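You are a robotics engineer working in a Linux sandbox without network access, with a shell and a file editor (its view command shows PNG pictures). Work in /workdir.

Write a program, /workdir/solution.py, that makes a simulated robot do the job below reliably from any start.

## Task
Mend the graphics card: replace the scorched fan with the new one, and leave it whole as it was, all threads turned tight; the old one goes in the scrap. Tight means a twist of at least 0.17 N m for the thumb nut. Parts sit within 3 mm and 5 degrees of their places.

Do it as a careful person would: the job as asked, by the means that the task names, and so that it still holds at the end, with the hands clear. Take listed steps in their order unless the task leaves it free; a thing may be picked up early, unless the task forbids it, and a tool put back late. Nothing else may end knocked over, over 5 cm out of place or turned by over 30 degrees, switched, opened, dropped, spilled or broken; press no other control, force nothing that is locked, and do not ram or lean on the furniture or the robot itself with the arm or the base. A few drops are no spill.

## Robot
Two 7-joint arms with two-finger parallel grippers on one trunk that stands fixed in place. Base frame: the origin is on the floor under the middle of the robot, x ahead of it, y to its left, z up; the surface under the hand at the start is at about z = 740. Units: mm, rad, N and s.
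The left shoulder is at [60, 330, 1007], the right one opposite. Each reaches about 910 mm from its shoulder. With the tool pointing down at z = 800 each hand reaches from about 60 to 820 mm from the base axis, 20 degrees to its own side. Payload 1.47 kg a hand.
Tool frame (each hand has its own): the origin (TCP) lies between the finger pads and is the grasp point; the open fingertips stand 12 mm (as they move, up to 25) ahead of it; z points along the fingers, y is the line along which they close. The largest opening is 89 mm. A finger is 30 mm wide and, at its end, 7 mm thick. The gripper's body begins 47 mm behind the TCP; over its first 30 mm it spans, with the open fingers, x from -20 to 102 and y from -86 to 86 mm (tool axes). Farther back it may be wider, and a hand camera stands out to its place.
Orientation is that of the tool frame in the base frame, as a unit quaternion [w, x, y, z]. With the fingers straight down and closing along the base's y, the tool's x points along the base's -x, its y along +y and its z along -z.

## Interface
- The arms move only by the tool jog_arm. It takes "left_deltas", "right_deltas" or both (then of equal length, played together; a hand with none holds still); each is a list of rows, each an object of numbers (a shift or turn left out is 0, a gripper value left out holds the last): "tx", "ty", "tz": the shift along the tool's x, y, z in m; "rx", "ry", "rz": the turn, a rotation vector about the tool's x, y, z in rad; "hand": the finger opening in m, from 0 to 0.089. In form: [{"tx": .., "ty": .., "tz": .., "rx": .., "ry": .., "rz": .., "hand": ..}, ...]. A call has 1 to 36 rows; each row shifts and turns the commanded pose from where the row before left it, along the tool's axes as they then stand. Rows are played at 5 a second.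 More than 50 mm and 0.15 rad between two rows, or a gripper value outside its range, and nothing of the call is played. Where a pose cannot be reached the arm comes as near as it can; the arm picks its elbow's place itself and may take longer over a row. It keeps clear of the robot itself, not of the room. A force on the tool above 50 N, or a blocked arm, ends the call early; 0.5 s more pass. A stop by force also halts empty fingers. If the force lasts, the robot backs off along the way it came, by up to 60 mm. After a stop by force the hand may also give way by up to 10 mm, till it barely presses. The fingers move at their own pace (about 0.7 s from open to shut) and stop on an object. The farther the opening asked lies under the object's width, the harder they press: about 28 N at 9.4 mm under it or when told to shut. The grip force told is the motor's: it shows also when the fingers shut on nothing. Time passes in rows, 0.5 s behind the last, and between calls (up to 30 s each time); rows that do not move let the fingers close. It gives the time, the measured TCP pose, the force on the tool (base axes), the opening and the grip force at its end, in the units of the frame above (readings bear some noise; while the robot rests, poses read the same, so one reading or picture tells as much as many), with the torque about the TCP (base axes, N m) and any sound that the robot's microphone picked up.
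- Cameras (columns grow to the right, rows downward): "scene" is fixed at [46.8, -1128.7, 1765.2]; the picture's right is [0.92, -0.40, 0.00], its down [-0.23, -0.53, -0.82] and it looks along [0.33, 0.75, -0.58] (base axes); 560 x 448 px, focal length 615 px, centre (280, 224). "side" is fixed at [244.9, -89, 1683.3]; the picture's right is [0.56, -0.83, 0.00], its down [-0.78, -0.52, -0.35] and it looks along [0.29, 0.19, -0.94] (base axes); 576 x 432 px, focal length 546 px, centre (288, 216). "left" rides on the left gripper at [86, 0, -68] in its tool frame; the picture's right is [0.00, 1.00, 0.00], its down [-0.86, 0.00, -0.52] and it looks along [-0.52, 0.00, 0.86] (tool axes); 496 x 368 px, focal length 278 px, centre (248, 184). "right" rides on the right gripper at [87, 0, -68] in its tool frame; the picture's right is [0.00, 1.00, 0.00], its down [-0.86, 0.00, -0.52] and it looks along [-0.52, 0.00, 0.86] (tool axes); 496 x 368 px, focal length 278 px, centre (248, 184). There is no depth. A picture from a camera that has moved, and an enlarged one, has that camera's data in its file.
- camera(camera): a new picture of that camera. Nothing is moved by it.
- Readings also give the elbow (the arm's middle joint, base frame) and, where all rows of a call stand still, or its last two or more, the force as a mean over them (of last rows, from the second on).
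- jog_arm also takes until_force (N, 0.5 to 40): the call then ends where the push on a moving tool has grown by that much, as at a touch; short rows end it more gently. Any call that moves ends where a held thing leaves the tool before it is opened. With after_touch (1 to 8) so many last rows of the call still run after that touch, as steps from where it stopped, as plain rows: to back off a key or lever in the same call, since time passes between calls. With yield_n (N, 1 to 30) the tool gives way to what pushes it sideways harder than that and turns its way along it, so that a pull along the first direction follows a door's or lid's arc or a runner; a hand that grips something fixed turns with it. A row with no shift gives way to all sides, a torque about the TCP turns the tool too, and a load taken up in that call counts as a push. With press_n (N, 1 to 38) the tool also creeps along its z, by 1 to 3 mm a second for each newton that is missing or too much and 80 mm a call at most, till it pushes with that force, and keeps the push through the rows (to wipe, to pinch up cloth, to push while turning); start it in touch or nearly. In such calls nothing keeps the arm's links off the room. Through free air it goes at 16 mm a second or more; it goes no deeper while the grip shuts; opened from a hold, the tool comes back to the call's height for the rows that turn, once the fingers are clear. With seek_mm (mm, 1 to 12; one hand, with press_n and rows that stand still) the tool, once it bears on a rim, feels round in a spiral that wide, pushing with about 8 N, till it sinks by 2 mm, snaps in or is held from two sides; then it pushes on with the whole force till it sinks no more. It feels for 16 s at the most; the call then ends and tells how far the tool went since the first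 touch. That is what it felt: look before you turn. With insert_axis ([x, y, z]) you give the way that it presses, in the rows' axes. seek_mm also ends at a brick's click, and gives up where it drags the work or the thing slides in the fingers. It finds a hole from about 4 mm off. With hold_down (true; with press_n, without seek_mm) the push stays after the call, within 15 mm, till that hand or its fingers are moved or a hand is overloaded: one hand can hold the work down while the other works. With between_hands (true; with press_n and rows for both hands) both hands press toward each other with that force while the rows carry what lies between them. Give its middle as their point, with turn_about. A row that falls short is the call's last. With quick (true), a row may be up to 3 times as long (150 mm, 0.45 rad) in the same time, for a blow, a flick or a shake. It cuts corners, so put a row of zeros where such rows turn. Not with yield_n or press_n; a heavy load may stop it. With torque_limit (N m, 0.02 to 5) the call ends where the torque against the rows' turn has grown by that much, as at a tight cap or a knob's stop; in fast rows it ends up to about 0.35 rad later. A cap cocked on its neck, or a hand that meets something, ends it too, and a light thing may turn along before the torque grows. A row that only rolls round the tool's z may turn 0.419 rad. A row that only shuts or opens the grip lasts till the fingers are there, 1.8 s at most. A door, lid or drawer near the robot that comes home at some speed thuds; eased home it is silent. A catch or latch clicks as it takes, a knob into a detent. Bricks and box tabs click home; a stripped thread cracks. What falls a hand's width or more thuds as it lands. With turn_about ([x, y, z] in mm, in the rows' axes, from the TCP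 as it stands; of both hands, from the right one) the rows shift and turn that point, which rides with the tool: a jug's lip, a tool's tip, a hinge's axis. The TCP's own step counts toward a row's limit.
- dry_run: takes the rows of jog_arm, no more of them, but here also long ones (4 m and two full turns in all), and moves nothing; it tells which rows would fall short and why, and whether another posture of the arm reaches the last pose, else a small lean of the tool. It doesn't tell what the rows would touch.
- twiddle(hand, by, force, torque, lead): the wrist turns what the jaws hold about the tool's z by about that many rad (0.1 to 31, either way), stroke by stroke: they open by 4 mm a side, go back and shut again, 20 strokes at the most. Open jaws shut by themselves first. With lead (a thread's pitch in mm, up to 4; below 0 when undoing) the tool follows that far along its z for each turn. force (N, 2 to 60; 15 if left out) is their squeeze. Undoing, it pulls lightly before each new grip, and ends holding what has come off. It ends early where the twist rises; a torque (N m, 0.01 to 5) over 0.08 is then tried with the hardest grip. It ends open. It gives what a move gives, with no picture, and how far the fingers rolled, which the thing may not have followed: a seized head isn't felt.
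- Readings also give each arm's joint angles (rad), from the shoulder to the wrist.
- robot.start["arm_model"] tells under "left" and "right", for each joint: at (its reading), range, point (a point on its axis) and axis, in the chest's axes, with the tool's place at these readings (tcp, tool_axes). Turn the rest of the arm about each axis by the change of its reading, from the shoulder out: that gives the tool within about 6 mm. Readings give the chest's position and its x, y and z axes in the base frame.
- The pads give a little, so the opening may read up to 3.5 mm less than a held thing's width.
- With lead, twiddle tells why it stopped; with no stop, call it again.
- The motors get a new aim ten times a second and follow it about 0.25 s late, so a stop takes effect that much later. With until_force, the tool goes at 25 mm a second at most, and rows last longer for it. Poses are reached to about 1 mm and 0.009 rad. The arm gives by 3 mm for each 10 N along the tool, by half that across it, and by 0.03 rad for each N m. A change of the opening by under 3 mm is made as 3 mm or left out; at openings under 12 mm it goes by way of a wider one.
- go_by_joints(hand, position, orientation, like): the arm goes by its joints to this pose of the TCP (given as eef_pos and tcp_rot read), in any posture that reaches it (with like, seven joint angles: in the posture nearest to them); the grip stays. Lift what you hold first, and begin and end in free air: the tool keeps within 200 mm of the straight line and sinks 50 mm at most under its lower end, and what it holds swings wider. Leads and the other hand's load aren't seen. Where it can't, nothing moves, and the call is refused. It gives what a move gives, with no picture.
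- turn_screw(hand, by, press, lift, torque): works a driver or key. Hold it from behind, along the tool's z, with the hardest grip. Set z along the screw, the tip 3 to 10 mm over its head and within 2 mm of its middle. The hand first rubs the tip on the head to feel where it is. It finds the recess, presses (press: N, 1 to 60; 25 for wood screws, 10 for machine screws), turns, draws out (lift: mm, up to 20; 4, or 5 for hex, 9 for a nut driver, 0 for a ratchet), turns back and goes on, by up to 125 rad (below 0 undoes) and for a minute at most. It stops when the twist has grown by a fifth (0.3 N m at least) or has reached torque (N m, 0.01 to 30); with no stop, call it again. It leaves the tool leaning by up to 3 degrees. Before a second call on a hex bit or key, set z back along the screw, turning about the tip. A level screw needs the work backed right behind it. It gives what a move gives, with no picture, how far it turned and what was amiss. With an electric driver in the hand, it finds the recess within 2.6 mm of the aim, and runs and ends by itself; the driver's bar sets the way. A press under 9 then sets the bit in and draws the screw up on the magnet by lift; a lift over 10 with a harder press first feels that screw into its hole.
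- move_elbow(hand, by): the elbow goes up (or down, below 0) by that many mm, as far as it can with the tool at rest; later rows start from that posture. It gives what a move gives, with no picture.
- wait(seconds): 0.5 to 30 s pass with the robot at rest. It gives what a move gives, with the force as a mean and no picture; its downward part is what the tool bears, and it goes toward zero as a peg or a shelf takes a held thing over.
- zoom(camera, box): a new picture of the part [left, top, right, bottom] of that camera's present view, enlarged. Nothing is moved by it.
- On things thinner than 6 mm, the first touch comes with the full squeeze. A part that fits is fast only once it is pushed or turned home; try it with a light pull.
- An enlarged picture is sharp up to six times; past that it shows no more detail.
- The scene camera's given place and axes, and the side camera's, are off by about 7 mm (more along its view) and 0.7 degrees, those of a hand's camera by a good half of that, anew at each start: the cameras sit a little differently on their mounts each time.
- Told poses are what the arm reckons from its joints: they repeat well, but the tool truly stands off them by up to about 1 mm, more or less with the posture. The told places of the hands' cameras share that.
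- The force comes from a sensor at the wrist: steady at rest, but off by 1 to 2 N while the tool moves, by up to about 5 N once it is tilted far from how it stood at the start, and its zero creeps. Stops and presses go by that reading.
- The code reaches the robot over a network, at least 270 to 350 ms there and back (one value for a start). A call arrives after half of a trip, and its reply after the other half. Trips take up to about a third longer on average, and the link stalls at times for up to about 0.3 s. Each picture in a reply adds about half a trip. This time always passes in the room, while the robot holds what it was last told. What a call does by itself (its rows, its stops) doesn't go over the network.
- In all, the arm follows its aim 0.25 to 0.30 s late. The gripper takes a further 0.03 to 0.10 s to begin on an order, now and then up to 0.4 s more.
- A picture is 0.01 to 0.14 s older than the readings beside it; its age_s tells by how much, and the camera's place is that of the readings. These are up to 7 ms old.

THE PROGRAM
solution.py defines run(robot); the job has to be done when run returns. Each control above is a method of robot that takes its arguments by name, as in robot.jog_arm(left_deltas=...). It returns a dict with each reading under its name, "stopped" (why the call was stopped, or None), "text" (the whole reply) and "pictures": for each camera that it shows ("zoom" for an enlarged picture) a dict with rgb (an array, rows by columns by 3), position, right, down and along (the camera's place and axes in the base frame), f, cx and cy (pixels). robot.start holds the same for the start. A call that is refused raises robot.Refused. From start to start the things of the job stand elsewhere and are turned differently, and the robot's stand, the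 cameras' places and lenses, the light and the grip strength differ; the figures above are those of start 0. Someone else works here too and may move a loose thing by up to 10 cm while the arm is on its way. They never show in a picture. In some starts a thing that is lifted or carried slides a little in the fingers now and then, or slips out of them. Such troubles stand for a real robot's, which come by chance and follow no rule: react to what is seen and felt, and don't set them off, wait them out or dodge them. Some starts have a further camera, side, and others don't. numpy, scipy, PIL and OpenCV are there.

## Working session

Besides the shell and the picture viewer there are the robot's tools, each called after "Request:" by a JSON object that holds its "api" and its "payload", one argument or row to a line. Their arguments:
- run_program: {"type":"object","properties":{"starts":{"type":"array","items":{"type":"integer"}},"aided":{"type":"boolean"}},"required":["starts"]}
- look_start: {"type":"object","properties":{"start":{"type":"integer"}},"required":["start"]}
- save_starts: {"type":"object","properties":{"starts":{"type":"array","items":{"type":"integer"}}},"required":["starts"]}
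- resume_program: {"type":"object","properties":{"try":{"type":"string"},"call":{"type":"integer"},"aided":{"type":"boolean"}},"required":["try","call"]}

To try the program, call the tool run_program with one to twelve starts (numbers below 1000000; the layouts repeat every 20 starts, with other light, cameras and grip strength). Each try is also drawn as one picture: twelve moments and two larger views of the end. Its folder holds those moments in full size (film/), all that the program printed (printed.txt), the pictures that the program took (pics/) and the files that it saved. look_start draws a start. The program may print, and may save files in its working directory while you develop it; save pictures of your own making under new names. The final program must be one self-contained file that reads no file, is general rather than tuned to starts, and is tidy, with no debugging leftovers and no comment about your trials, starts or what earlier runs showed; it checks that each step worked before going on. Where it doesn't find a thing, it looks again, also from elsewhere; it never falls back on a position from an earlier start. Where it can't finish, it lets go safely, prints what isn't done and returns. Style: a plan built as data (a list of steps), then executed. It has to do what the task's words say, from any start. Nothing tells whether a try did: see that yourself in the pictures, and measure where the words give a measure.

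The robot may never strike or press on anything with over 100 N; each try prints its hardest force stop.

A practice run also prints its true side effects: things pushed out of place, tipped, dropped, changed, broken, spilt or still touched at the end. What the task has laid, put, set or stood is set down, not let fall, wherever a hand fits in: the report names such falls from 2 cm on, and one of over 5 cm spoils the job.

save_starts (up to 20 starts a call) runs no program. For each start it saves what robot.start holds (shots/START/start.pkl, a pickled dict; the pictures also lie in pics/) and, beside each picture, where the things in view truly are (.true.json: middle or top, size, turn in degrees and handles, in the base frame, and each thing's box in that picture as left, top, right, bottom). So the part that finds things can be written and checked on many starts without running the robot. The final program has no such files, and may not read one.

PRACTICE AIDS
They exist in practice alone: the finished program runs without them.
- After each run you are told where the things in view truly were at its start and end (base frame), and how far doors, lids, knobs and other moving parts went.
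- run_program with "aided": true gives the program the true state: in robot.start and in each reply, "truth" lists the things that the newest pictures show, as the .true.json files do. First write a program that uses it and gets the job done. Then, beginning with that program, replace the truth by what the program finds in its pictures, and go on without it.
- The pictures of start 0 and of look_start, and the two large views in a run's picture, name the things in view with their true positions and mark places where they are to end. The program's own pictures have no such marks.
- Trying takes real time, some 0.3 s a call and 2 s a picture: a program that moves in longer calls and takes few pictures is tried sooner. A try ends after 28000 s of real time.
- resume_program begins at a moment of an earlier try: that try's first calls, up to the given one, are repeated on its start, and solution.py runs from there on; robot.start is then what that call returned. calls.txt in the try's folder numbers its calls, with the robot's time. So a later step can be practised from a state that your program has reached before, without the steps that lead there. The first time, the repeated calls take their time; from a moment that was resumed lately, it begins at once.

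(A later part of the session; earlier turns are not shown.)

```bash
cd /workdir/dev && cat p1_head.py p2_shapes.py p3_view.py
```

```text
"""Mends the graphics card: the scorched fan goes in the scrap, the new one takes its place.

The left arm does the work and sees with its hand camera. Lengths are in mm, angles in rad,
and poses are 4 x 4 matrices in the base frame. A part's origin is the middle of its underside.
"""
import itertools
import math
from collections import namedtuple

import cv2
import numpy as np
from scipy.optimize import differential_evolution, least_squares
from scipy.spatial.transform import Rotation


class Setback(Exception):
    """A step did not work; another attempt may."""


# ---------------------------------------------------------------- poses

def moved(x=0.0, y=0.0, z=0.0, turn=(0.0, 0.0, 0.0)):
    pose = np.eye(4)
    pose[:3, :3] = Rotation.from_rotvec(turn).as_matrix()
    pose[:3, 3] = x, y, z
    return pose


def level(x, y, z, yaw=0.0):
    return moved(x, y, z, (0.0, 0.0, yaw))


def shifted(pose, shift):
    return moved(*shift) @ pose


def raised(pose, by):
    return shifted(pose, (0.0, 0.0, by))


def apply(pose, points):
    return np.asarray(points, float) @ pose[:3, :3].T + pose[:3, 3]


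def between(a, b):
    """The shift and the rotation vector from pose a to pose b, in a's axes."""
    step = np.linalg.inv(a) @ b
    return step[:3, 3], Rotation.from_matrix(step[:3, :3]).as_rotvec()


def apart(a, b):
    return float(np.linalg.norm(a[:2, 3] - b[:2, 3]))


def yaw_of(pose):
    return math.atan2(pose[1, 0], pose[0, 0])


def tilt_of(pose):
    return math.acos(np.clip(pose[2, 2], -1.0, 1.0))


def upright(pose):
    return level(*pose[:3, 3], yaw_of(pose))


def wrapped(angle, period=math.tau):
    return (angle + period / 2) % period - period / 2


def pointing(x, y, z, heading=0.0, pitch=0.0):
    """A tool pose with the fingers down and the camera toward heading; pitch tips the fingers that way."""
    return level(x, y, z, heading) @ moved(turn=(math.pi, 0.0, 0.0)) @ moved(turn=(0.0, pitch, 0.0))


# ---------------------------------------------------------------- what the parts look like

# Weights on a picture whose colours are scaled so that bare wood is neutral.
RED = np.array([0.9, -1.3, 0.4])
PALE = np.array([0.0, 0.2, 0.6])
GREY = np.array([-0.8, 0.0, 0.9])
DARK = np.array([-0.8, -0.2, 0.0])
BLACK = np.array([-1.5, -1.5, -1.0])
STEEL = np.array([-0.5, 1.3, 0.0])

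# An edge point is seen where its face is turned AWAY from the camera, TOWARD it, or ALWAYS.
AWAY, TOWARD, ALWAYS = 1, -1, 0
Edges = namedtuple('Edges', 'points normals colours sides')


def edges(points, normals, colour, side):
    """Edge points with outward normals; the colour is stronger inside than outside."""
    return Edges(points, normals, np.tile(colour, (len(points), 1)), np.full(len(points), side))


def joined(*shapes):
    return Edges(*(np.concatenate(column) for column in zip(*shapes)))


def placed(shape, pose):
    return shape._replace(points=apply(pose, shape.points), normals=shape.normals @ pose[:3, :3].T)


def circle(radius, z, colour, side, count=60, hole=False):
    angles = np.arange(count) * math.tau / count
    out = np.c_[np.cos(angles), np.sin(angles), np.zeros(count)]
    return edges(radius * out + (0.0, 0.0, z), -out if hole else out, colour, side)


def rings(radius, *heights):
    return np.vstack([circle(radius, z, DARK, ALWAYS, 16).points for z in heights])


def opposite_lines(length, offset, z, colour, side, yaw=0.0):
    along = np.arange(-length / 2, length / 2 + 1, 5.0)
    points = np.c_[along, np.full(len(along), offset), np.full(len(along), z)]
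    line = edges(points, np.tile([0.0, 1.0, 0.0], (len(along), 1)), colour, side)
    return joined(placed(line, level(0, 0, 0, yaw)), placed(line, level(0, 0, 0, yaw + math.pi)))


def upright_sides(radius, low, high, colour):
    """The outline of an upright rod, as it is seen from along x."""
    line = edges(np.array([(0.0, radius, z) for z in np.linspace(low, high, 20)]),
                 np.tile([0.0, 1.0, 0.0], (20, 1)), colour, ALWAYS)
    return joined(line, placed(line, level(0, 0, 0, math.pi)))


def disc(radius, middle=0.0):
    return lambda u, v: np.hypot(u - middle, v) < radius


def oblong(length, width):
    return lambda u, v: (abs(u) < length / 2) & (abs(v) < width / 2)


def without(region, *others):
    return lambda u, v: region(u, v) & ~np.any([other(u, v) for other in others], axis=0)


FAN_AT, STUD_AT = 47.0, 42.0        # from the card's middle, along it and across it
FAN_SEAT, SHROUD_SEAT, NUT_SEAT, THREAD_TOP = 28.0, 26.0, 46.0, 50.6
CARD_TOP, TRAY_FLOOR = 62.0, 4.0
NUT_MIDDLE = (0.0, 0.0, 10.85)
NUT_RESTS = (0.0, 0.82, math.pi / 2, math.pi)       # the tilts at which a nut can lie on a flat surface

SHROUD_EDGES = joined(opposite_lines(195, 51.8, 19.45, RED, AWAY),
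                      opposite_lines(95, 102.8, 19.45, RED, AWAY, math.pi / 2),
                      *(placed(circle(36.85, 19.45, RED, AWAY, hole=True), moved(x)) for x in (-FAN_AT, FAN_AT)))
NUT_EDGES = circle(12.05, 16, DARK, AWAY)
CLOSE_NUT_EDGES = joined(circle(12.15, 16, DARK, AWAY), circle(2.9, 16, BLACK, ALWAYS, 40),
                         circle(12.2, 5.5, DARK, TOWARD, 120))
HUB_EDGES = circle(16.4, 20, PALE, ALWAYS)
INNER_RIM_EDGES = circle(39.9, 9, PALE, ALWAYS, 120, hole=True)
FAN_EDGES = joined(INNER_RIM_EDGES, circle(42.4, 9, GREY, ALWAYS, 90))
BARE_FAN_EDGES = joined(INNER_RIM_EDGES, HUB_EDGES)
STUB_EDGES = circle(11.4, 35.15 - FAN_SEAT, RED, AWAY, 120)
STUD_EDGES = joined(upright_sides(2.6, 5, 11, STEEL), circle(2.6, 12, STEEL, AWAY, 90))


class Look(namedtuple('Look', 'height symmetry regions')):
    """A part from above: each region (surface, weight, outline) shows that surface, or, under weight 0, does not."""

    def shares(self):
        total = sum(abs(weight) for _, weight, _ in self.regions)
        return [(surface, weight / total, outline) for surface, weight, outline in self.regions]


SHROUD_LOOK = Look(20, math.pi, [
    ('red', 3, without(oblong(200, 98), disc(40, -FAN_AT), disc(40, FAN_AT), oblong(28, 110))),
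    ('red', -1, disc(30, -FAN_AT)), ('red', -1, disc(30, FAN_AT)),
    ('red', -1, without(oblong(246, 144), oblong(222, 120)))])
BARE_CARD_LOOK = Look(26, math.pi, [
    ('wood', -1, oblong(194, 92)), ('grey', 1, oblong(194, 92)),
    ('grey', -1, without(oblong(240, 140), oblong(216, 116)))])
TRAY_LOOK = Look(16, math.pi / 2, [
    ('yellow', 1, without(oblong(122, 122), disc(52))), ('yellow', -1, without(oblong(150, 150), oblong(130, 130)))])
NEW_FAN_LOOK = Look(20, 0, [
    ('smooth grey', 1, disc(12)), ('smooth grey', -1, without(disc(19), disc(15))),
    ('grey', 1, disc(38)), ('smooth grey', -1, without(disc(56), disc(47)))])
OLD_FAN_LOOK = Look(10, 0, [('brown', 1, disc(41)), ('brown', -1, without(disc(54), disc(45)))])
SCRAPPED_FAN_LOOK = Look(10, 0, [('brown', 1, disc(40)), ('yellow', -1, disc(40)), ('yellow', 1, without(disc(52), disc(44)))])
NUT_LOOK = Look(14, 0, [('black', 1, disc(11)), ('black', -1, without(disc(24), disc(17)))])


# How a part goes on the card: it is looked at from `up` and `back` of its place, where `pin` shows. It comes
# to `rest` so far above its seat, or stands `depth` higher on the pin's top; tries lie `spacing` apart.
Fitting = namedtuple('Fitting', 'up back pin rest depth spacing pace')


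class Kind(namedtuple('Kind', 'look edges close_edges size tips opening width fitting')):
    """size: the table it takes up; tips: how far above its underside it is held; width: what the grip then reads."""

    @property
    def round(self):
        return self.size[0] == self.size[1]

    def footprint(self, margin=0.0):
        length, width = np.array(self.size) + 2 * margin
        return disc(length / 2) if self.round else oblong(length, width)

    def freedom(self, freedom):
        return freedom * (1, 1, 1, 1, 1, not self.round)


NUT = Kind(NUT_LOOK, NUT_EDGES, CLOSE_NUT_EDGES, (50, 50), 4.0, 32, (11, 29),
           Fitting(28, 38, STUD_EDGES, THREAD_TOP - NUT_SEAT, 8.3, 0.8, 0.6))
SHROUD = Kind(SHROUD_LOOK, SHROUD_EDGES, SHROUD_EDGES, (208, 106), 22.5, 32, (9.5, 15),
              Fitting(50, 50, None, 0.0, 16.5, 1.4, 1.0))
NEW_FAN = Kind(NEW_FAN_LOOK, FAN_EDGES, joined(FAN_EDGES, HUB_EDGES), (88, 88), 11.7, 44, (29.5, 35.5),
               Fitting(42, 48, STUB_EDGES, 0.0, 9.0, 0.9, 0.8))
OLD_FAN = Kind(OLD_FAN_LOOK, BARE_FAN_EDGES, BARE_FAN_EDGES, (88, 88), 11.7, 44, (29.5, 35.5), None)

# ---------------------------------------------------------------- pictures

MOUNT_SCALE = 200.0     # turns in a fit are counted as mm at this distance


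def correction(values):
    return moved(*values[:3], turn=values[3:] / MOUNT_SCALE)


def box_corners(xs, ys, zs):
    return np.array([(x, y, z) for x in xs for y in ys for z in zs], float)


def wood_colour(rgb):
    """The commonest warm tint in a picture of the table, with its brightness."""
    smooth = cv2.GaussianBlur(rgb, (0, 0), 1.5).reshape(-1, 3) + 1.0
    red, blue = np.log(smooth[:, 0] / smooth[:, 1]), np.log(smooth[:, 2] / smooth[:, 1])
    warm = (red > 0.02) & (red < 0.45) & (blue < -0.12) & (blue > -0.7) & (smooth[:, 1] > 30)
    if warm.mean() < 0.05:
        raise Setback('the table is not in view')
    return np.median(smooth[warm, 1]) * np.exp([np.median(red[warm]), 0.0, np.median(blue[warm])])


class View:
    """A picture from the hand camera, in colours relative to the wood."""

    def __init__(self, picture, tool, opening, wood, mount):
        self.rgb = np.asarray(picture['rgb'], np.float32) / wood.astype(np.float32)
        self.told = np.eye(4)
        self.told[:3] = np.array([picture[key] for key in ('right', 'down', 'along', 'position')]).T
        self.f = picture['f']
        self.centre = np.array([picture['cx'], picture['cy']]) - 0.5
        self.tool, self.mount = tool, mount
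        self.clear = np.ones(self.rgb.shape[:2], np.uint8)
        self.hide_fingers(opening / 2, 0.7 if mount.any() else 7.0)

    def camera(self, mount=None):
        return self.told @ correction(self.mount if mount is None else mount)

    def project(self, points, mount=None):
        camera = self.camera(mount)
        seen = (points - camera[:3, 3]) @ camera[:3, :3]
        return self.centre + self.f * seen[..., :2] / np.maximum(seen[..., 2:], 1.0)

    def hide(self, points):
        """Marks what lies behind the hull of these points as not seen."""
        outline = cv2.convexHull(np.round(self.project(points)).astype(np.int32))
        cv2.fillConvexPoly(self.clear, outline, 0)

    def hide_fingers(self, half, margin):
        inner, edge = half - margin, 15 + margin
        solids = (box_corners((-edge, edge), (inner, half + 7.5 + margin), (-20, 24.5 + margin)),
                  box_corners((-edge, edge), (inner, half + 14 + margin), (-25, 7 + margin)),
                  np.vstack([box_corners((-edge, edge + 5), (inner, half + 15 + margin), (margin - 14,)),
                             box_corners((-edge, edge + 5), (0, 0.5 * half + 28 + margin), (-42,))]))
        for solid in solids:
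            for side in (1, -1):
                self.hide(apply(self.tool, solid * (1, side, 1)))

    def sample(self, image, pixels, how=cv2.INTER_LINEAR):
        pixels = pixels.astype(np.float32)
        return cv2.remap(image, pixels[..., 0], pixels[..., 1], how)

    def search(self, shape, reach, mount=None):
        """Looks across each edge point, up to reach mm, for the step in colour that it should make.

        Gives which points could be seen, which showed a step, the pixels of the steps, and
        the normals there, scaled to turn pixels into mm.
        """
        camera = self.camera(mount)
        rays = shape.points - camera[:3, 3]
        scale = self.f / np.maximum(rays @ camera[:3, 2], 1.0)
        facing = (shape.normals * rays).sum(1) / np.linalg.norm(rays, axis=1)
        pixels = self.project(shape.points, mount)
        normals = self.project(shape.points + 0.1 * shape.normals, mount) - pixels
        normals /= np.linalg.norm(normals, axis=1, keepdims=True) + 1e-9
        pace = max(0.5, float(np.median(scale)) / 8)
        count = math.ceil(reach * min(float(np.median(scale)), 20.0) / pace) + 3
        steps = pace * np.arange(-count, count + 1)
        across = pixels[:, None] + steps[None, :, None] * normals[:, None]
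        along = 2 * pace * normals[:, None, ::-1] * (1, -1)
        strip = sum(self.sample(self.rgb, across + k * along, cv2.INTER_CUBIC) for k in (-1, 0, 1)) / 3
        profile = (strip * shape.colours[:, None]).sum(2)
        slope = (profile[:, :-4] + profile[:, 1:-3] - profile[:, 3:-1] - profile[:, 4:]) / 2
        best = np.clip(slope.argmax(1), 1, slope.shape[1] - 2)
        before, peak, after = (slope[np.arange(len(best)), best + k] for k in (-1, 0, 1))
        bend = np.minimum(before - 2 * peak + after, -1e-6)
        offsets = steps[best + 2] + pace * np.clip((before - after) / (2 * bend), -1, 1)
        seen = (shape.sides == ALWAYS) | (facing * shape.sides > 0.02)
        seen &= self.sample(self.clear, across, cv2.INTER_NEAREST).all(1)
        return seen, seen & (peak > 0.05), pixels + offsets[:, None] * normals, normals / scale[:, None]


Fit = namedtuple('Fit', 'pose support count mount')

# How far a fit may shift and turn a pose: in its plane, also up and down, or in every way.
FLAT, LEVEL, LOOSE = np.array([(20, 20, 0, 0, 0, 40), (20, 20, 20, 0, 0, 40), (20, 20, 20, 40, 40, 40)])


def fit(shape, views, pose, freedom, reach=6.0, mount_freedom=None):
    """Moves a shape till its edges lie on those in the views; with mount_freedom the camera moves too.

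    Support is the least share, among the views, of visible edge points that found their edge.
    """
    calibrating = mount_freedom is not None
    spread = np.r_[freedom, mount_freedom if calibrating else ()]
    free = spread > 0

    def unpack(values):
        changes = np.zeros(len(spread))
        changes[free] = values
        change = correction(changes[:6])
        result = pose.copy()
        result[:3, :3] = change[:3, :3] @ pose[:3, :3]
        result[:3, 3] += change[:3, 3]
        return result, changes[6:] if calibrating else None

    def misses(values, found):
        current, mount = unpack(values)
        points = apply(current, shape.points)
        return [((view.project(points[hit], mount) - pixels[hit]) * normals[hit]).sum(1)
                for view, (_, hit, pixels, normals) in zip(views, found)]

    values = np.zeros(free.sum())
    for span in [reach / 2 ** k for k in range(4) if reach / 2 ** k > 1.5] + [1.5, 1.2]:
        current, mount = unpack(values)
        found = [view.search(placed(shape, current), span, mount) for view in views]
        values = least_squares(lambda v: np.concatenate(misses(v, found) + [0.3 * v / spread[free]]), values,
                               loss='cauchy', f_scale=span / 6, max_nfev=25).x
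    current, mount = unpack(values)
    found = [view.search(placed(shape, current), 2.5, mount) for view in views]
    good = [int((abs(miss) < 0.7).sum()) for miss in misses(values, found)]
    support = min(count / max(1, seen.sum()) for count, (seen, *_) in zip(good, found))
    return Fit(current, support, sum(good), mount)


def best_fit(shape, views, guesses, freedom, reach):
    return max((fit(shape, views, guess, freedom, reach) for guess in guesses), key=lambda found: found.count)
```

```bash
cd /workdir/dev && cat p4_map.py p5_arm.py p7_plan.py
```

```text
# ---------------------------------------------------------------- the table from above

CELL = 2.0
GRID = np.dstack(np.meshgrid(np.arange(200.0, 1000.0, CELL), np.arange(-380.0, 700.0, CELL), indexing='ij'))


def surfaces(view):
    """For each surface, a picture that is 1 where it shows, -1 where it does not and 0 where the view is barred."""
    smooth = cv2.GaussianBlur(view.rgb, (0, 0), 1.0) + 0.03
    light = smooth[..., 1]
    red, blue = np.log(smooth[..., 0] / light), np.log(smooth[..., 2] / light)
    shows = {'wood': (abs(red) < 0.075) & (blue > -0.2) & (blue < 0.12) & (light > 0.25),
             'red': (red > 0.33) & (blue > -0.1),
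             'yellow': (blue < -0.4) & (red < 0.33) & (light > 0.45),
             'grey': (blue > 0.12) & (red < 0.05) & (light > 0.3),
             'black': 200 * smooth[..., 0] < cv2.medianBlur(np.uint8(np.minimum(100 * smooth[..., 0], 255)), 61),
             'brown': (red > 0.075) & (red < 0.4) & (blue < 0.1) & (blue > -0.6) & (light < 1.1)}
    sharp, window = cv2.GaussianBlur(view.rgb[..., 1], (0, 0), 0.6) + 0.03, np.ones((5, 5), np.uint8)
    shows['smooth grey'] = shows['grey'] & (cv2.dilate(sharp, window) < 1.16 * cv2.erode(sharp, window))
    return {name: (2 * where.astype(np.float32) - 1) * view.clear for name, where in shows.items()}


def from_above(views, z):
    """For each surface, a layer per view of the plane at z."""
    layers = {}
    points = np.dstack([GRID, np.full(GRID.shape[:2], z)])
    for view in views:
        pixels = view.project(points)
        for name, shows in surfaces(view).items():
            layers.setdefault(name, []).append(view.sample(shows, pixels))
    return {name: np.array(layer) for name, layer in layers.items()}


def stencil(region, yaw, reach):
    offsets = np.arange(-reach, reach + 1) * CELL
    x, y = np.meshgrid(offsets, offsets, indexing='ij')
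    return region(x * math.cos(yaw) + y * math.sin(yaw), y * math.cos(yaw) - x * math.sin(yaw))


def cells_of(region, pose):
    local = (GRID - pose[:2, 3]) @ level(0, 0, 0, yaw_of(pose))[:2, :2]
    return region(local[..., 0], local[..., 1])


def distance_from(pose):
    return np.linalg.norm(GRID - pose[:2, 3], axis=2)


def match(look, views, z, bias=0.0, yaw_near=0.0):
    """The likeliest pose of a part that stands on the plane at z, and its score from -1 to 1."""
    layers = from_above(views, z + look.height)
    shown = {name: layers[name].sum(0) / np.maximum(1, abs(layers[name]).sum(0)) for name, *_ in look.regions}
    best = (-np.inf, None, None)
    for yaw in np.arange(0, look.symmetry, 0.07) if look.symmetry else [0.0]:
        kernels = {}
        for name, share, region in look.shares():
            inside = stencil(region, yaw, 75).astype(np.float32)
            kernels[name] = kernels.get(name, 0) + share * inside / inside.sum()
        score = sum(cv2.filter2D(shown[name], -1, kernel, borderType=cv2.BORDER_CONSTANT)
                    for name, kernel in kernels.items())
        merit = cv2.GaussianBlur(score, (0, 0), 1.0) + bias
        cell = np.unravel_index(merit.argmax(), merit.shape)
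        if merit[cell] > best[0]:
            turn = yaw_near + (wrapped(yaw - yaw_near, look.symmetry) if look.symmetry else 0.0)
            best = merit[cell], level(*GRID[cell], z, turn), float(score[cell])
    return best[1:]


def match_in_space(look, views, guess, table):
    """The likeliest pose near guess of a part that may lie on other things, and its score from -1 to 1."""
    points, pictures = [], []
    for name, share, region in look.shares():
        inside = CELL * (np.argwhere(stencil(region, 0.0, 75)) - 75)
        chosen = inside[np.random.default_rng(0).choice(len(inside), 120)]
        points.append(np.c_[chosen, np.zeros(120)] @ upright(guess)[:3, :3].T)
        pictures.append([share * cv2.GaussianBlur(surfaces(view)[name], (0, 0), 2.0) for view in views])

    def mismatch(values):
        turns = Rotation.from_rotvec(values[3:].T).as_matrix().transpose(0, 2, 1)
        return -sum(view.sample(picture, view.project(spots @ turns + values[:3].T[:, None])).mean(1)
                    for spots, shown in zip(points, pictures) for view, picture in zip(views, shown)) / len(views)

    x, y = guess[:2, 3]
    shift, tilt, twist = (40, 0.85, 0.4) if look.symmetry else (25, 0.6, 0.001)
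    bounds = [(x - shift, x + shift), (y - shift, y + shift), (table + look.height - 5, table + look.height + CARD_TOP),
              (-tilt, tilt), (-tilt, tilt), (-twist, twist)]
    best = differential_evolution(mismatch, bounds, popsize=25, maxiter=100, tol=0.002, seed=0, polish=False,
                                  vectorized=True, updating='deferred')
    return moved(*best.x[:3], turn=best.x[3:]) @ level(0, 0, -look.height, yaw_of(guess)), -best.fun


def nut_in_space(views, guess, table, floor):
    """The pose of a nut near guess, from its outline and its bore, and how strongly these show."""
    head, boss, bores = rings(12, 5.7, 16), rings(6.7, 0, 5.7), (rings(2.9, 0), rings(2.9, 16))
    patch = np.dstack(np.meshgrid(np.arange(128) / 2, np.arange(128) / 2))
    corners = [view.project(apply(guess, NUT_MIDDLE)) - 32 for view in views]
    darks = []
    for view, corner in zip(views, corners):
        shade = np.log(0.05 + np.maximum(0, view.sample(view.rgb[..., 0], patch + corner, cv2.INTER_CUBIC)))
        fine, coarse, broad = (cv2.GaussianBlur(shade, (0, 0), blur) for blur in (1.5, 3, 16))
        darks.append((coarse - fine + 0.1 * (broad - fine)) * view.sample(view.clear, patch + corner))

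    def lying(x, y, z, heading, tilt):
        pose = level(x, y, 0, heading) @ moved(turn=(0, tilt, 0)) @ moved(z=-NUT_MIDDLE[2])
        return raised(pose, z - apply(pose, np.vstack([head, boss]))[:, 2].min())

    def mismatch(values):
        pose, total = lying(*values), 0.0
        for view, corner, dark in zip(views, corners, darks):
            bore = bores[int(pose[:3, 2] @ (view.told[:3, 3] - pose[:3, 3]) > 0)]
            weights = np.zeros(dark.shape, np.uint8)
            for solid, weight in ((head, 1), (boss, 1), (bore, 3)):
                pixels = np.int32(32 * (view.project(apply(pose, solid)) - corner))
                cv2.fillConvexPoly(weights, cv2.convexHull(pixels), weight, shift=4)
            total -= (dark * weights).sum()
        return total / len(views)

    def best(heights, tilts):
        bounds = [(value - 12, value + 12) for value in guess[:2, 3]] + [heights, (-4, 4), tilts]
        found = differential_evolution(mismatch, bounds, maxiter=60, tol=0.003, seed=0, polish=False)
        LOG('   nut', round(-found.fun), np.round(found.x[:3], 1), np.round(np.degrees(found.x[3:])))
        return lying(*found.x), -found.fun

    resting = max((best((floor, floor), (tilt, tilt)) for tilt in NUT_RESTS), key=lambda found: found[1])
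    propped = best((table, table + CARD_TOP), (0, math.pi))
    return propped if propped[1] > 1.12 * resting[1] else resting


def distance_to(cells):
    return cv2.distanceTransform((~cells).astype(np.uint8), cv2.DIST_L2, 5) * CELL


def bare_wood(views, z):
    wood = (from_above(views, z)['wood'].max(0) > 0.3).astype(np.uint8)
    wood = cv2.morphologyEx(wood, cv2.MORPH_OPEN, np.ones((3, 3), np.uint8))
    wood = cv2.morphologyEx(wood, cv2.MORPH_CLOSE, np.ones((5, 5), np.uint8))
    count, labels, stats, _ = cv2.connectedComponentsWithStats(wood)
    if count < 2:
        raise Setback('the table is not in view')
    return labels == 1 + stats[1:, cv2.CC_STAT_AREA].argmax()


class Room:
    """The tall things round the work: the wall at the table's left edge, and the leaflets that lean away."""
    HAND = np.vstack([box_corners((-20, 20), (-86, 86), (-47,)), box_corners((102,), (-35, 35), (-47,)),
                      rings(55, -290)])
    LEAN = 0.45

    def __init__(self, wood, table):
        self.table = table
        self.front, self.wall = np.percentile(GRID[wood][:, 0], 0.5), np.percentile(GRID[wood][:, 1], 99.7)
        wide = (distance_to(wood) > 75) & (GRID[..., 0] > self.front + 140)
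        tall = distance_to(wide) <= 75
        self.gap = distance_to(tall) - distance_to(~tall)
        self.off_table = (self.gap < 6) | (GRID[..., 0] < self.front) | (GRID[..., 1] > self.wall)

    def clearance(self, tool):
        corners = apply(tool, self.HAND)
        cells = np.clip(((corners[:, :2] - GRID[0, 0]) / CELL).astype(int), 0, np.array(self.gap.shape) - 1)
        behind = self.gap[cells[:, 0], cells[:, 1]] + self.LEAN * (corners[:, 2] - self.table)
        return float(min(behind.min(), self.wall - corners[:, 1].max()))


# ---------------------------------------------------------------- the arm

TIP = 24.5      # the fingertips, ahead of the TCP
ROW_KEYS = ('tx', 'ty', 'tz', 'rx', 'ry', 'rz')


def pose_in(reply, hand):
    w, x, y, z = reply[hand + '_tcp_rot']
    return moved(*reply[hand + '_eef_pos'], turn=Rotation.from_quat([x, y, z, w]).as_rotvec())


def blend(a, b, share):
    shift, turn = between(a, b)
    return a @ moved(*(share * shift), turn=share * turn)


def step_of(row):
    values = np.array([row.get(key, 0.0) for key in ROW_KEYS])
    return moved(*(1000 * values[:3]), turn=values[3:])


def rows_between(a, b, pace):
    """Rows for a straight move at pace mm a row. The robot keeps four decimals, so each makes up for the last."""
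    shift, turn = between(a, b)
    count = max(1, math.ceil(np.linalg.norm(shift) / pace), math.ceil(np.linalg.norm(turn) / 0.14))
    rows, reached = [], a
    for done in range(count):
        shift, turn = between(reached, blend(a, b, (done + 1) / count))
        rows.append(dict(zip(ROW_KEYS, np.r_[shift / 1000, turn].round(4).tolist())))
        reached = reached @ step_of(rows[-1])
    return rows


def grip_row(opening):
    return {'hand': opening / 1000}


class Arm:
    """The left arm. `aim` is the pose it was told, from which rows count; `at` is the pose it reads."""
    ELBOW_LEAN = 0.45       # the elbow is kept leaning in, away from the wall
    NEAREST = 215.0         # how near the wrist can come to the shoulder and to the chest
    POSTURES = {1: (1.4, 0.45, -1.0, 2.2, 0.4, 0.8, 0.0), -1: (-1.0, -0.5, 1.0, 2.2, 0.4, 0.8, 0.0)}

    def __init__(self, robot):
        self.robot = robot
        self.model = {key: np.array(value) for key, value in robot.start['arm_model']['left'].items()}
        self.chest = np.array(robot.start['chest position'], float)
        points = self.model['point']
        self.shoulder = points[0] + self.chest
        tool_axis = self.model['tool_axes'][2]
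        self.hand_length = float((self.model['tcp'] - points[5]) @ tool_axis)
        self.reach = (np.linalg.norm(points[3] - points[1]) + np.linalg.norm(points[5] - points[3])
                      + np.linalg.norm(np.cross(points[6] - points[5], tool_axis)))
        self.note(robot.start)
        self.aim = self.at

    def note(self, reply):
        self.reply = reply
        self.at = pose_in(reply, 'left')
        self.width = reply['left_grip_width']
        self.joints = np.array(reply['left_joint angles'])

    def call(self, control, **arguments):
        try:
            reply = getattr(self.robot, control)(**arguments)
        except self.robot.Refused as refusal:
            raise Setback(f'{control} was refused: {refusal}') from refusal
        if 'left_eef_pos' in reply:
            self.note(reply)
        return reply

    def spare_reach(self, tool):
        wrist = apply(tool, (0, 0, -self.hand_length))
        stretch = np.linalg.norm(wrist - self.shoulder)
        return float(min(self.reach - stretch, stretch - self.NEAREST, wrist[0] - self.chest[0] - self.NEAREST))

    def forward(self, joints):
        """The tool's pose and the elbow's axis at these joint angles."""
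        chain, axes = moved(*self.chest), []
        for point, axis, change in zip(self.model['point'], self.model['axis'], joints - self.model['at']):
            axes.append(chain[:3, :3] @ axis)
            joint = moved(turn=axis * change)
            joint[:3, 3] = point - joint[:3, :3] @ point
            chain = chain @ joint
        tool = moved(*self.model['tcp'])
        tool[:3, :3] = self.model['tool_axes'].T
        return chain @ tool, axes[3]

    def leftmost(self):
        """How far to the left the elbow's housing stands."""
        return self.reply['left_elbow'][1] + 130 * self.forward(self.joints)[1][1]

    def solve(self, goal, branch=1):
        seed = np.array(self.POSTURES[branch])
        low, high = self.model['range'].T + [[0.05], [-0.05]]
        low[1], high[1] = (0.1, high[1]) if branch > 0 else (low[1], -0.1)

        def misses(joints):
            tool, elbow_axis = self.forward(joints)
            shift, turn = between(goal, tool)
            return np.r_[shift, 200 * turn, 20 * (elbow_axis[2] - self.ELBOW_LEAN), 0.1 * (joints - seed)]

        return least_squares(misses, seed, bounds=(low, high), max_nfev=60).x

    def swing(self, goal, branch=1):
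        """Goes by the joints; failing that, straight."""
        x, y, z, w = Rotation.from_matrix(goal[:3, :3]).as_quat().tolist()
        try:
            reply = self.call('go_by_joints', hand='left', position=goal[:3, 3].tolist(),
                              orientation=[w, x, y, z], like=self.solve(goal, branch).tolist())
        except Setback:
            LOG('REFUSED', np.round(goal[:3, 3]), np.round(np.degrees([yaw_of(goal), math.pi - tilt_of(goal)])), np.round(self.joints, 2))
            self.glide(goal)
            return
        self.aim = self.at if reply['stopped'] else goal
        if reply['stopped']:
            raise Setback(f"the arm was stopped: {reply['stopped']}")

    def fly(self, goal, floor):
        """Swings to a pose; in shorter hops, or higher up, where the TCP would sink under floor on the way."""
        way = np.linspace(self.joints, self.solve(goal), 11)[1:-1]
        sag = floor - min(self.forward(joints)[0][2, 3] for joints in way)
        if sag <= 0:
            self.swing(goal)
        elif apart(self.aim, goal) > 40 or abs(tilt_of(self.aim) - tilt_of(goal)) > 0.3:
            self.fly(blend(self.aim, goal, 0.5), floor)
            self.fly(goal, floor)
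        else:
            LOG('SAG', round(sag, 1), np.round(goal[:3, 3]))
            self.glide(raised(self.aim, sag + 3))
            self.swing(raised(goal, sag + 3))
            self.glide(goal)

    def play(self, rows, **options):
        """Plays rows; tells whether they were stopped."""
        for first in range(0, len(rows), 36):
            batch = rows[first:first + 36]
            stopped = self.call('jog_arm', left_deltas=batch, **options)['stopped']
            for row in batch:
                self.aim = self.aim @ step_of(row)
            give = 6 + 0.5 * np.linalg.norm(self.reply['left_wrist_force'])
            if stopped or np.linalg.norm(self.aim[:3, 3] - self.at[:3, 3]) > give:
                self.aim = self.at
                return True
        return False

    def glide(self, goal, pace=25.0):
        if self.play(rows_between(self.aim, goal, pace)):
            raise Setback(f"the arm did not get there: {self.reply['stopped']}")

    def feel(self, goal, pace, force=2.5):
        """Moves toward goal till it touches something; tells whether it did."""
        start = self.aim
        touched = self.play(rows_between(start, goal, pace), until_force=force)
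        if touched:
            way = goal[:3, 3] - start[:3, 3]
            self.aim = blend(start, goal, float((self.at[:3, 3] - start[:3, 3]) @ way / (way @ way)))
        return touched

    def set_opening(self, opening):
        self.play([grip_row(opening), {}])

    def twist(self):
        return self.reply['left_ft_torque'][2]

    def lift_force(self):
        return self.reply.get('left_mean force', self.reply['left_wrist_force'])[2]


# ---------------------------------------------------------------- the plan

Step = namedtuple('Step', 'what action arguments', defaults=((),))
PLAN = [
    Step('move the idle arm out of the way', Job.get_ready),
    Step('look over the table', Job.map_room),
    Step('bring the card within reach', Job.draw_card_nearer),
    Step('find where the hand camera sits', Job.calibrate),
    Step('map the table', Job.map_room),
    Step('find the new fan', Job.find_lost_parts),
    Step('take off the near thumb nut', Job.take_off_nut, ('near nut',)),
    Step('take off the far thumb nut', Job.take_off_nut, ('far nut',)),
    Step('take off the shroud', Job.take_off_shroud),
    Step('put the scorched fan in the scrap', Job.scrap_old_fan),
    Step('fit the new fan', Job.fit_part, ('new fan',)),
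    Step('put the shroud back', Job.fit_part, ('shroud',)),
    Step('screw the near thumb nut tight', Job.refit_nut, ('near nut',)),
    Step('screw the far thumb nut tight', Job.refit_nut, ('far nut',)),
    Step('see that the scorched fan still lies in the scrap', Job.scrap_old_fan),
    Step('take the hand away', Job.withdraw),
]
ATTEMPTS = 8


def carry_out(job, step):
    """Tries a step till it works; tells whether it did."""
    for attempt in range(ATTEMPTS):
        try:
            if attempt:
                job.recover()
            step.action(job, *step.arguments)
            return True
        except Setback as setback:
            LOG('SETBACK', setback)
            print(f'While trying to {step.what}: {setback}.')
    return False


def run(robot):
    job = Job(robot)
    for index, step in enumerate(PLAN):
        LOG('STEP', step.what)
        if not carry_out(job, step):
            try:
                job.give_up()
            except Setback as setback:
                print(f'While letting go: {setback}.')
            print('Not done: ' + '; '.join(left.what for left in PLAN[index:]) + '.')
            return
    print('Done: the new fan is in, both nuts are tight and the scorched fan is in the scrap.')
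```

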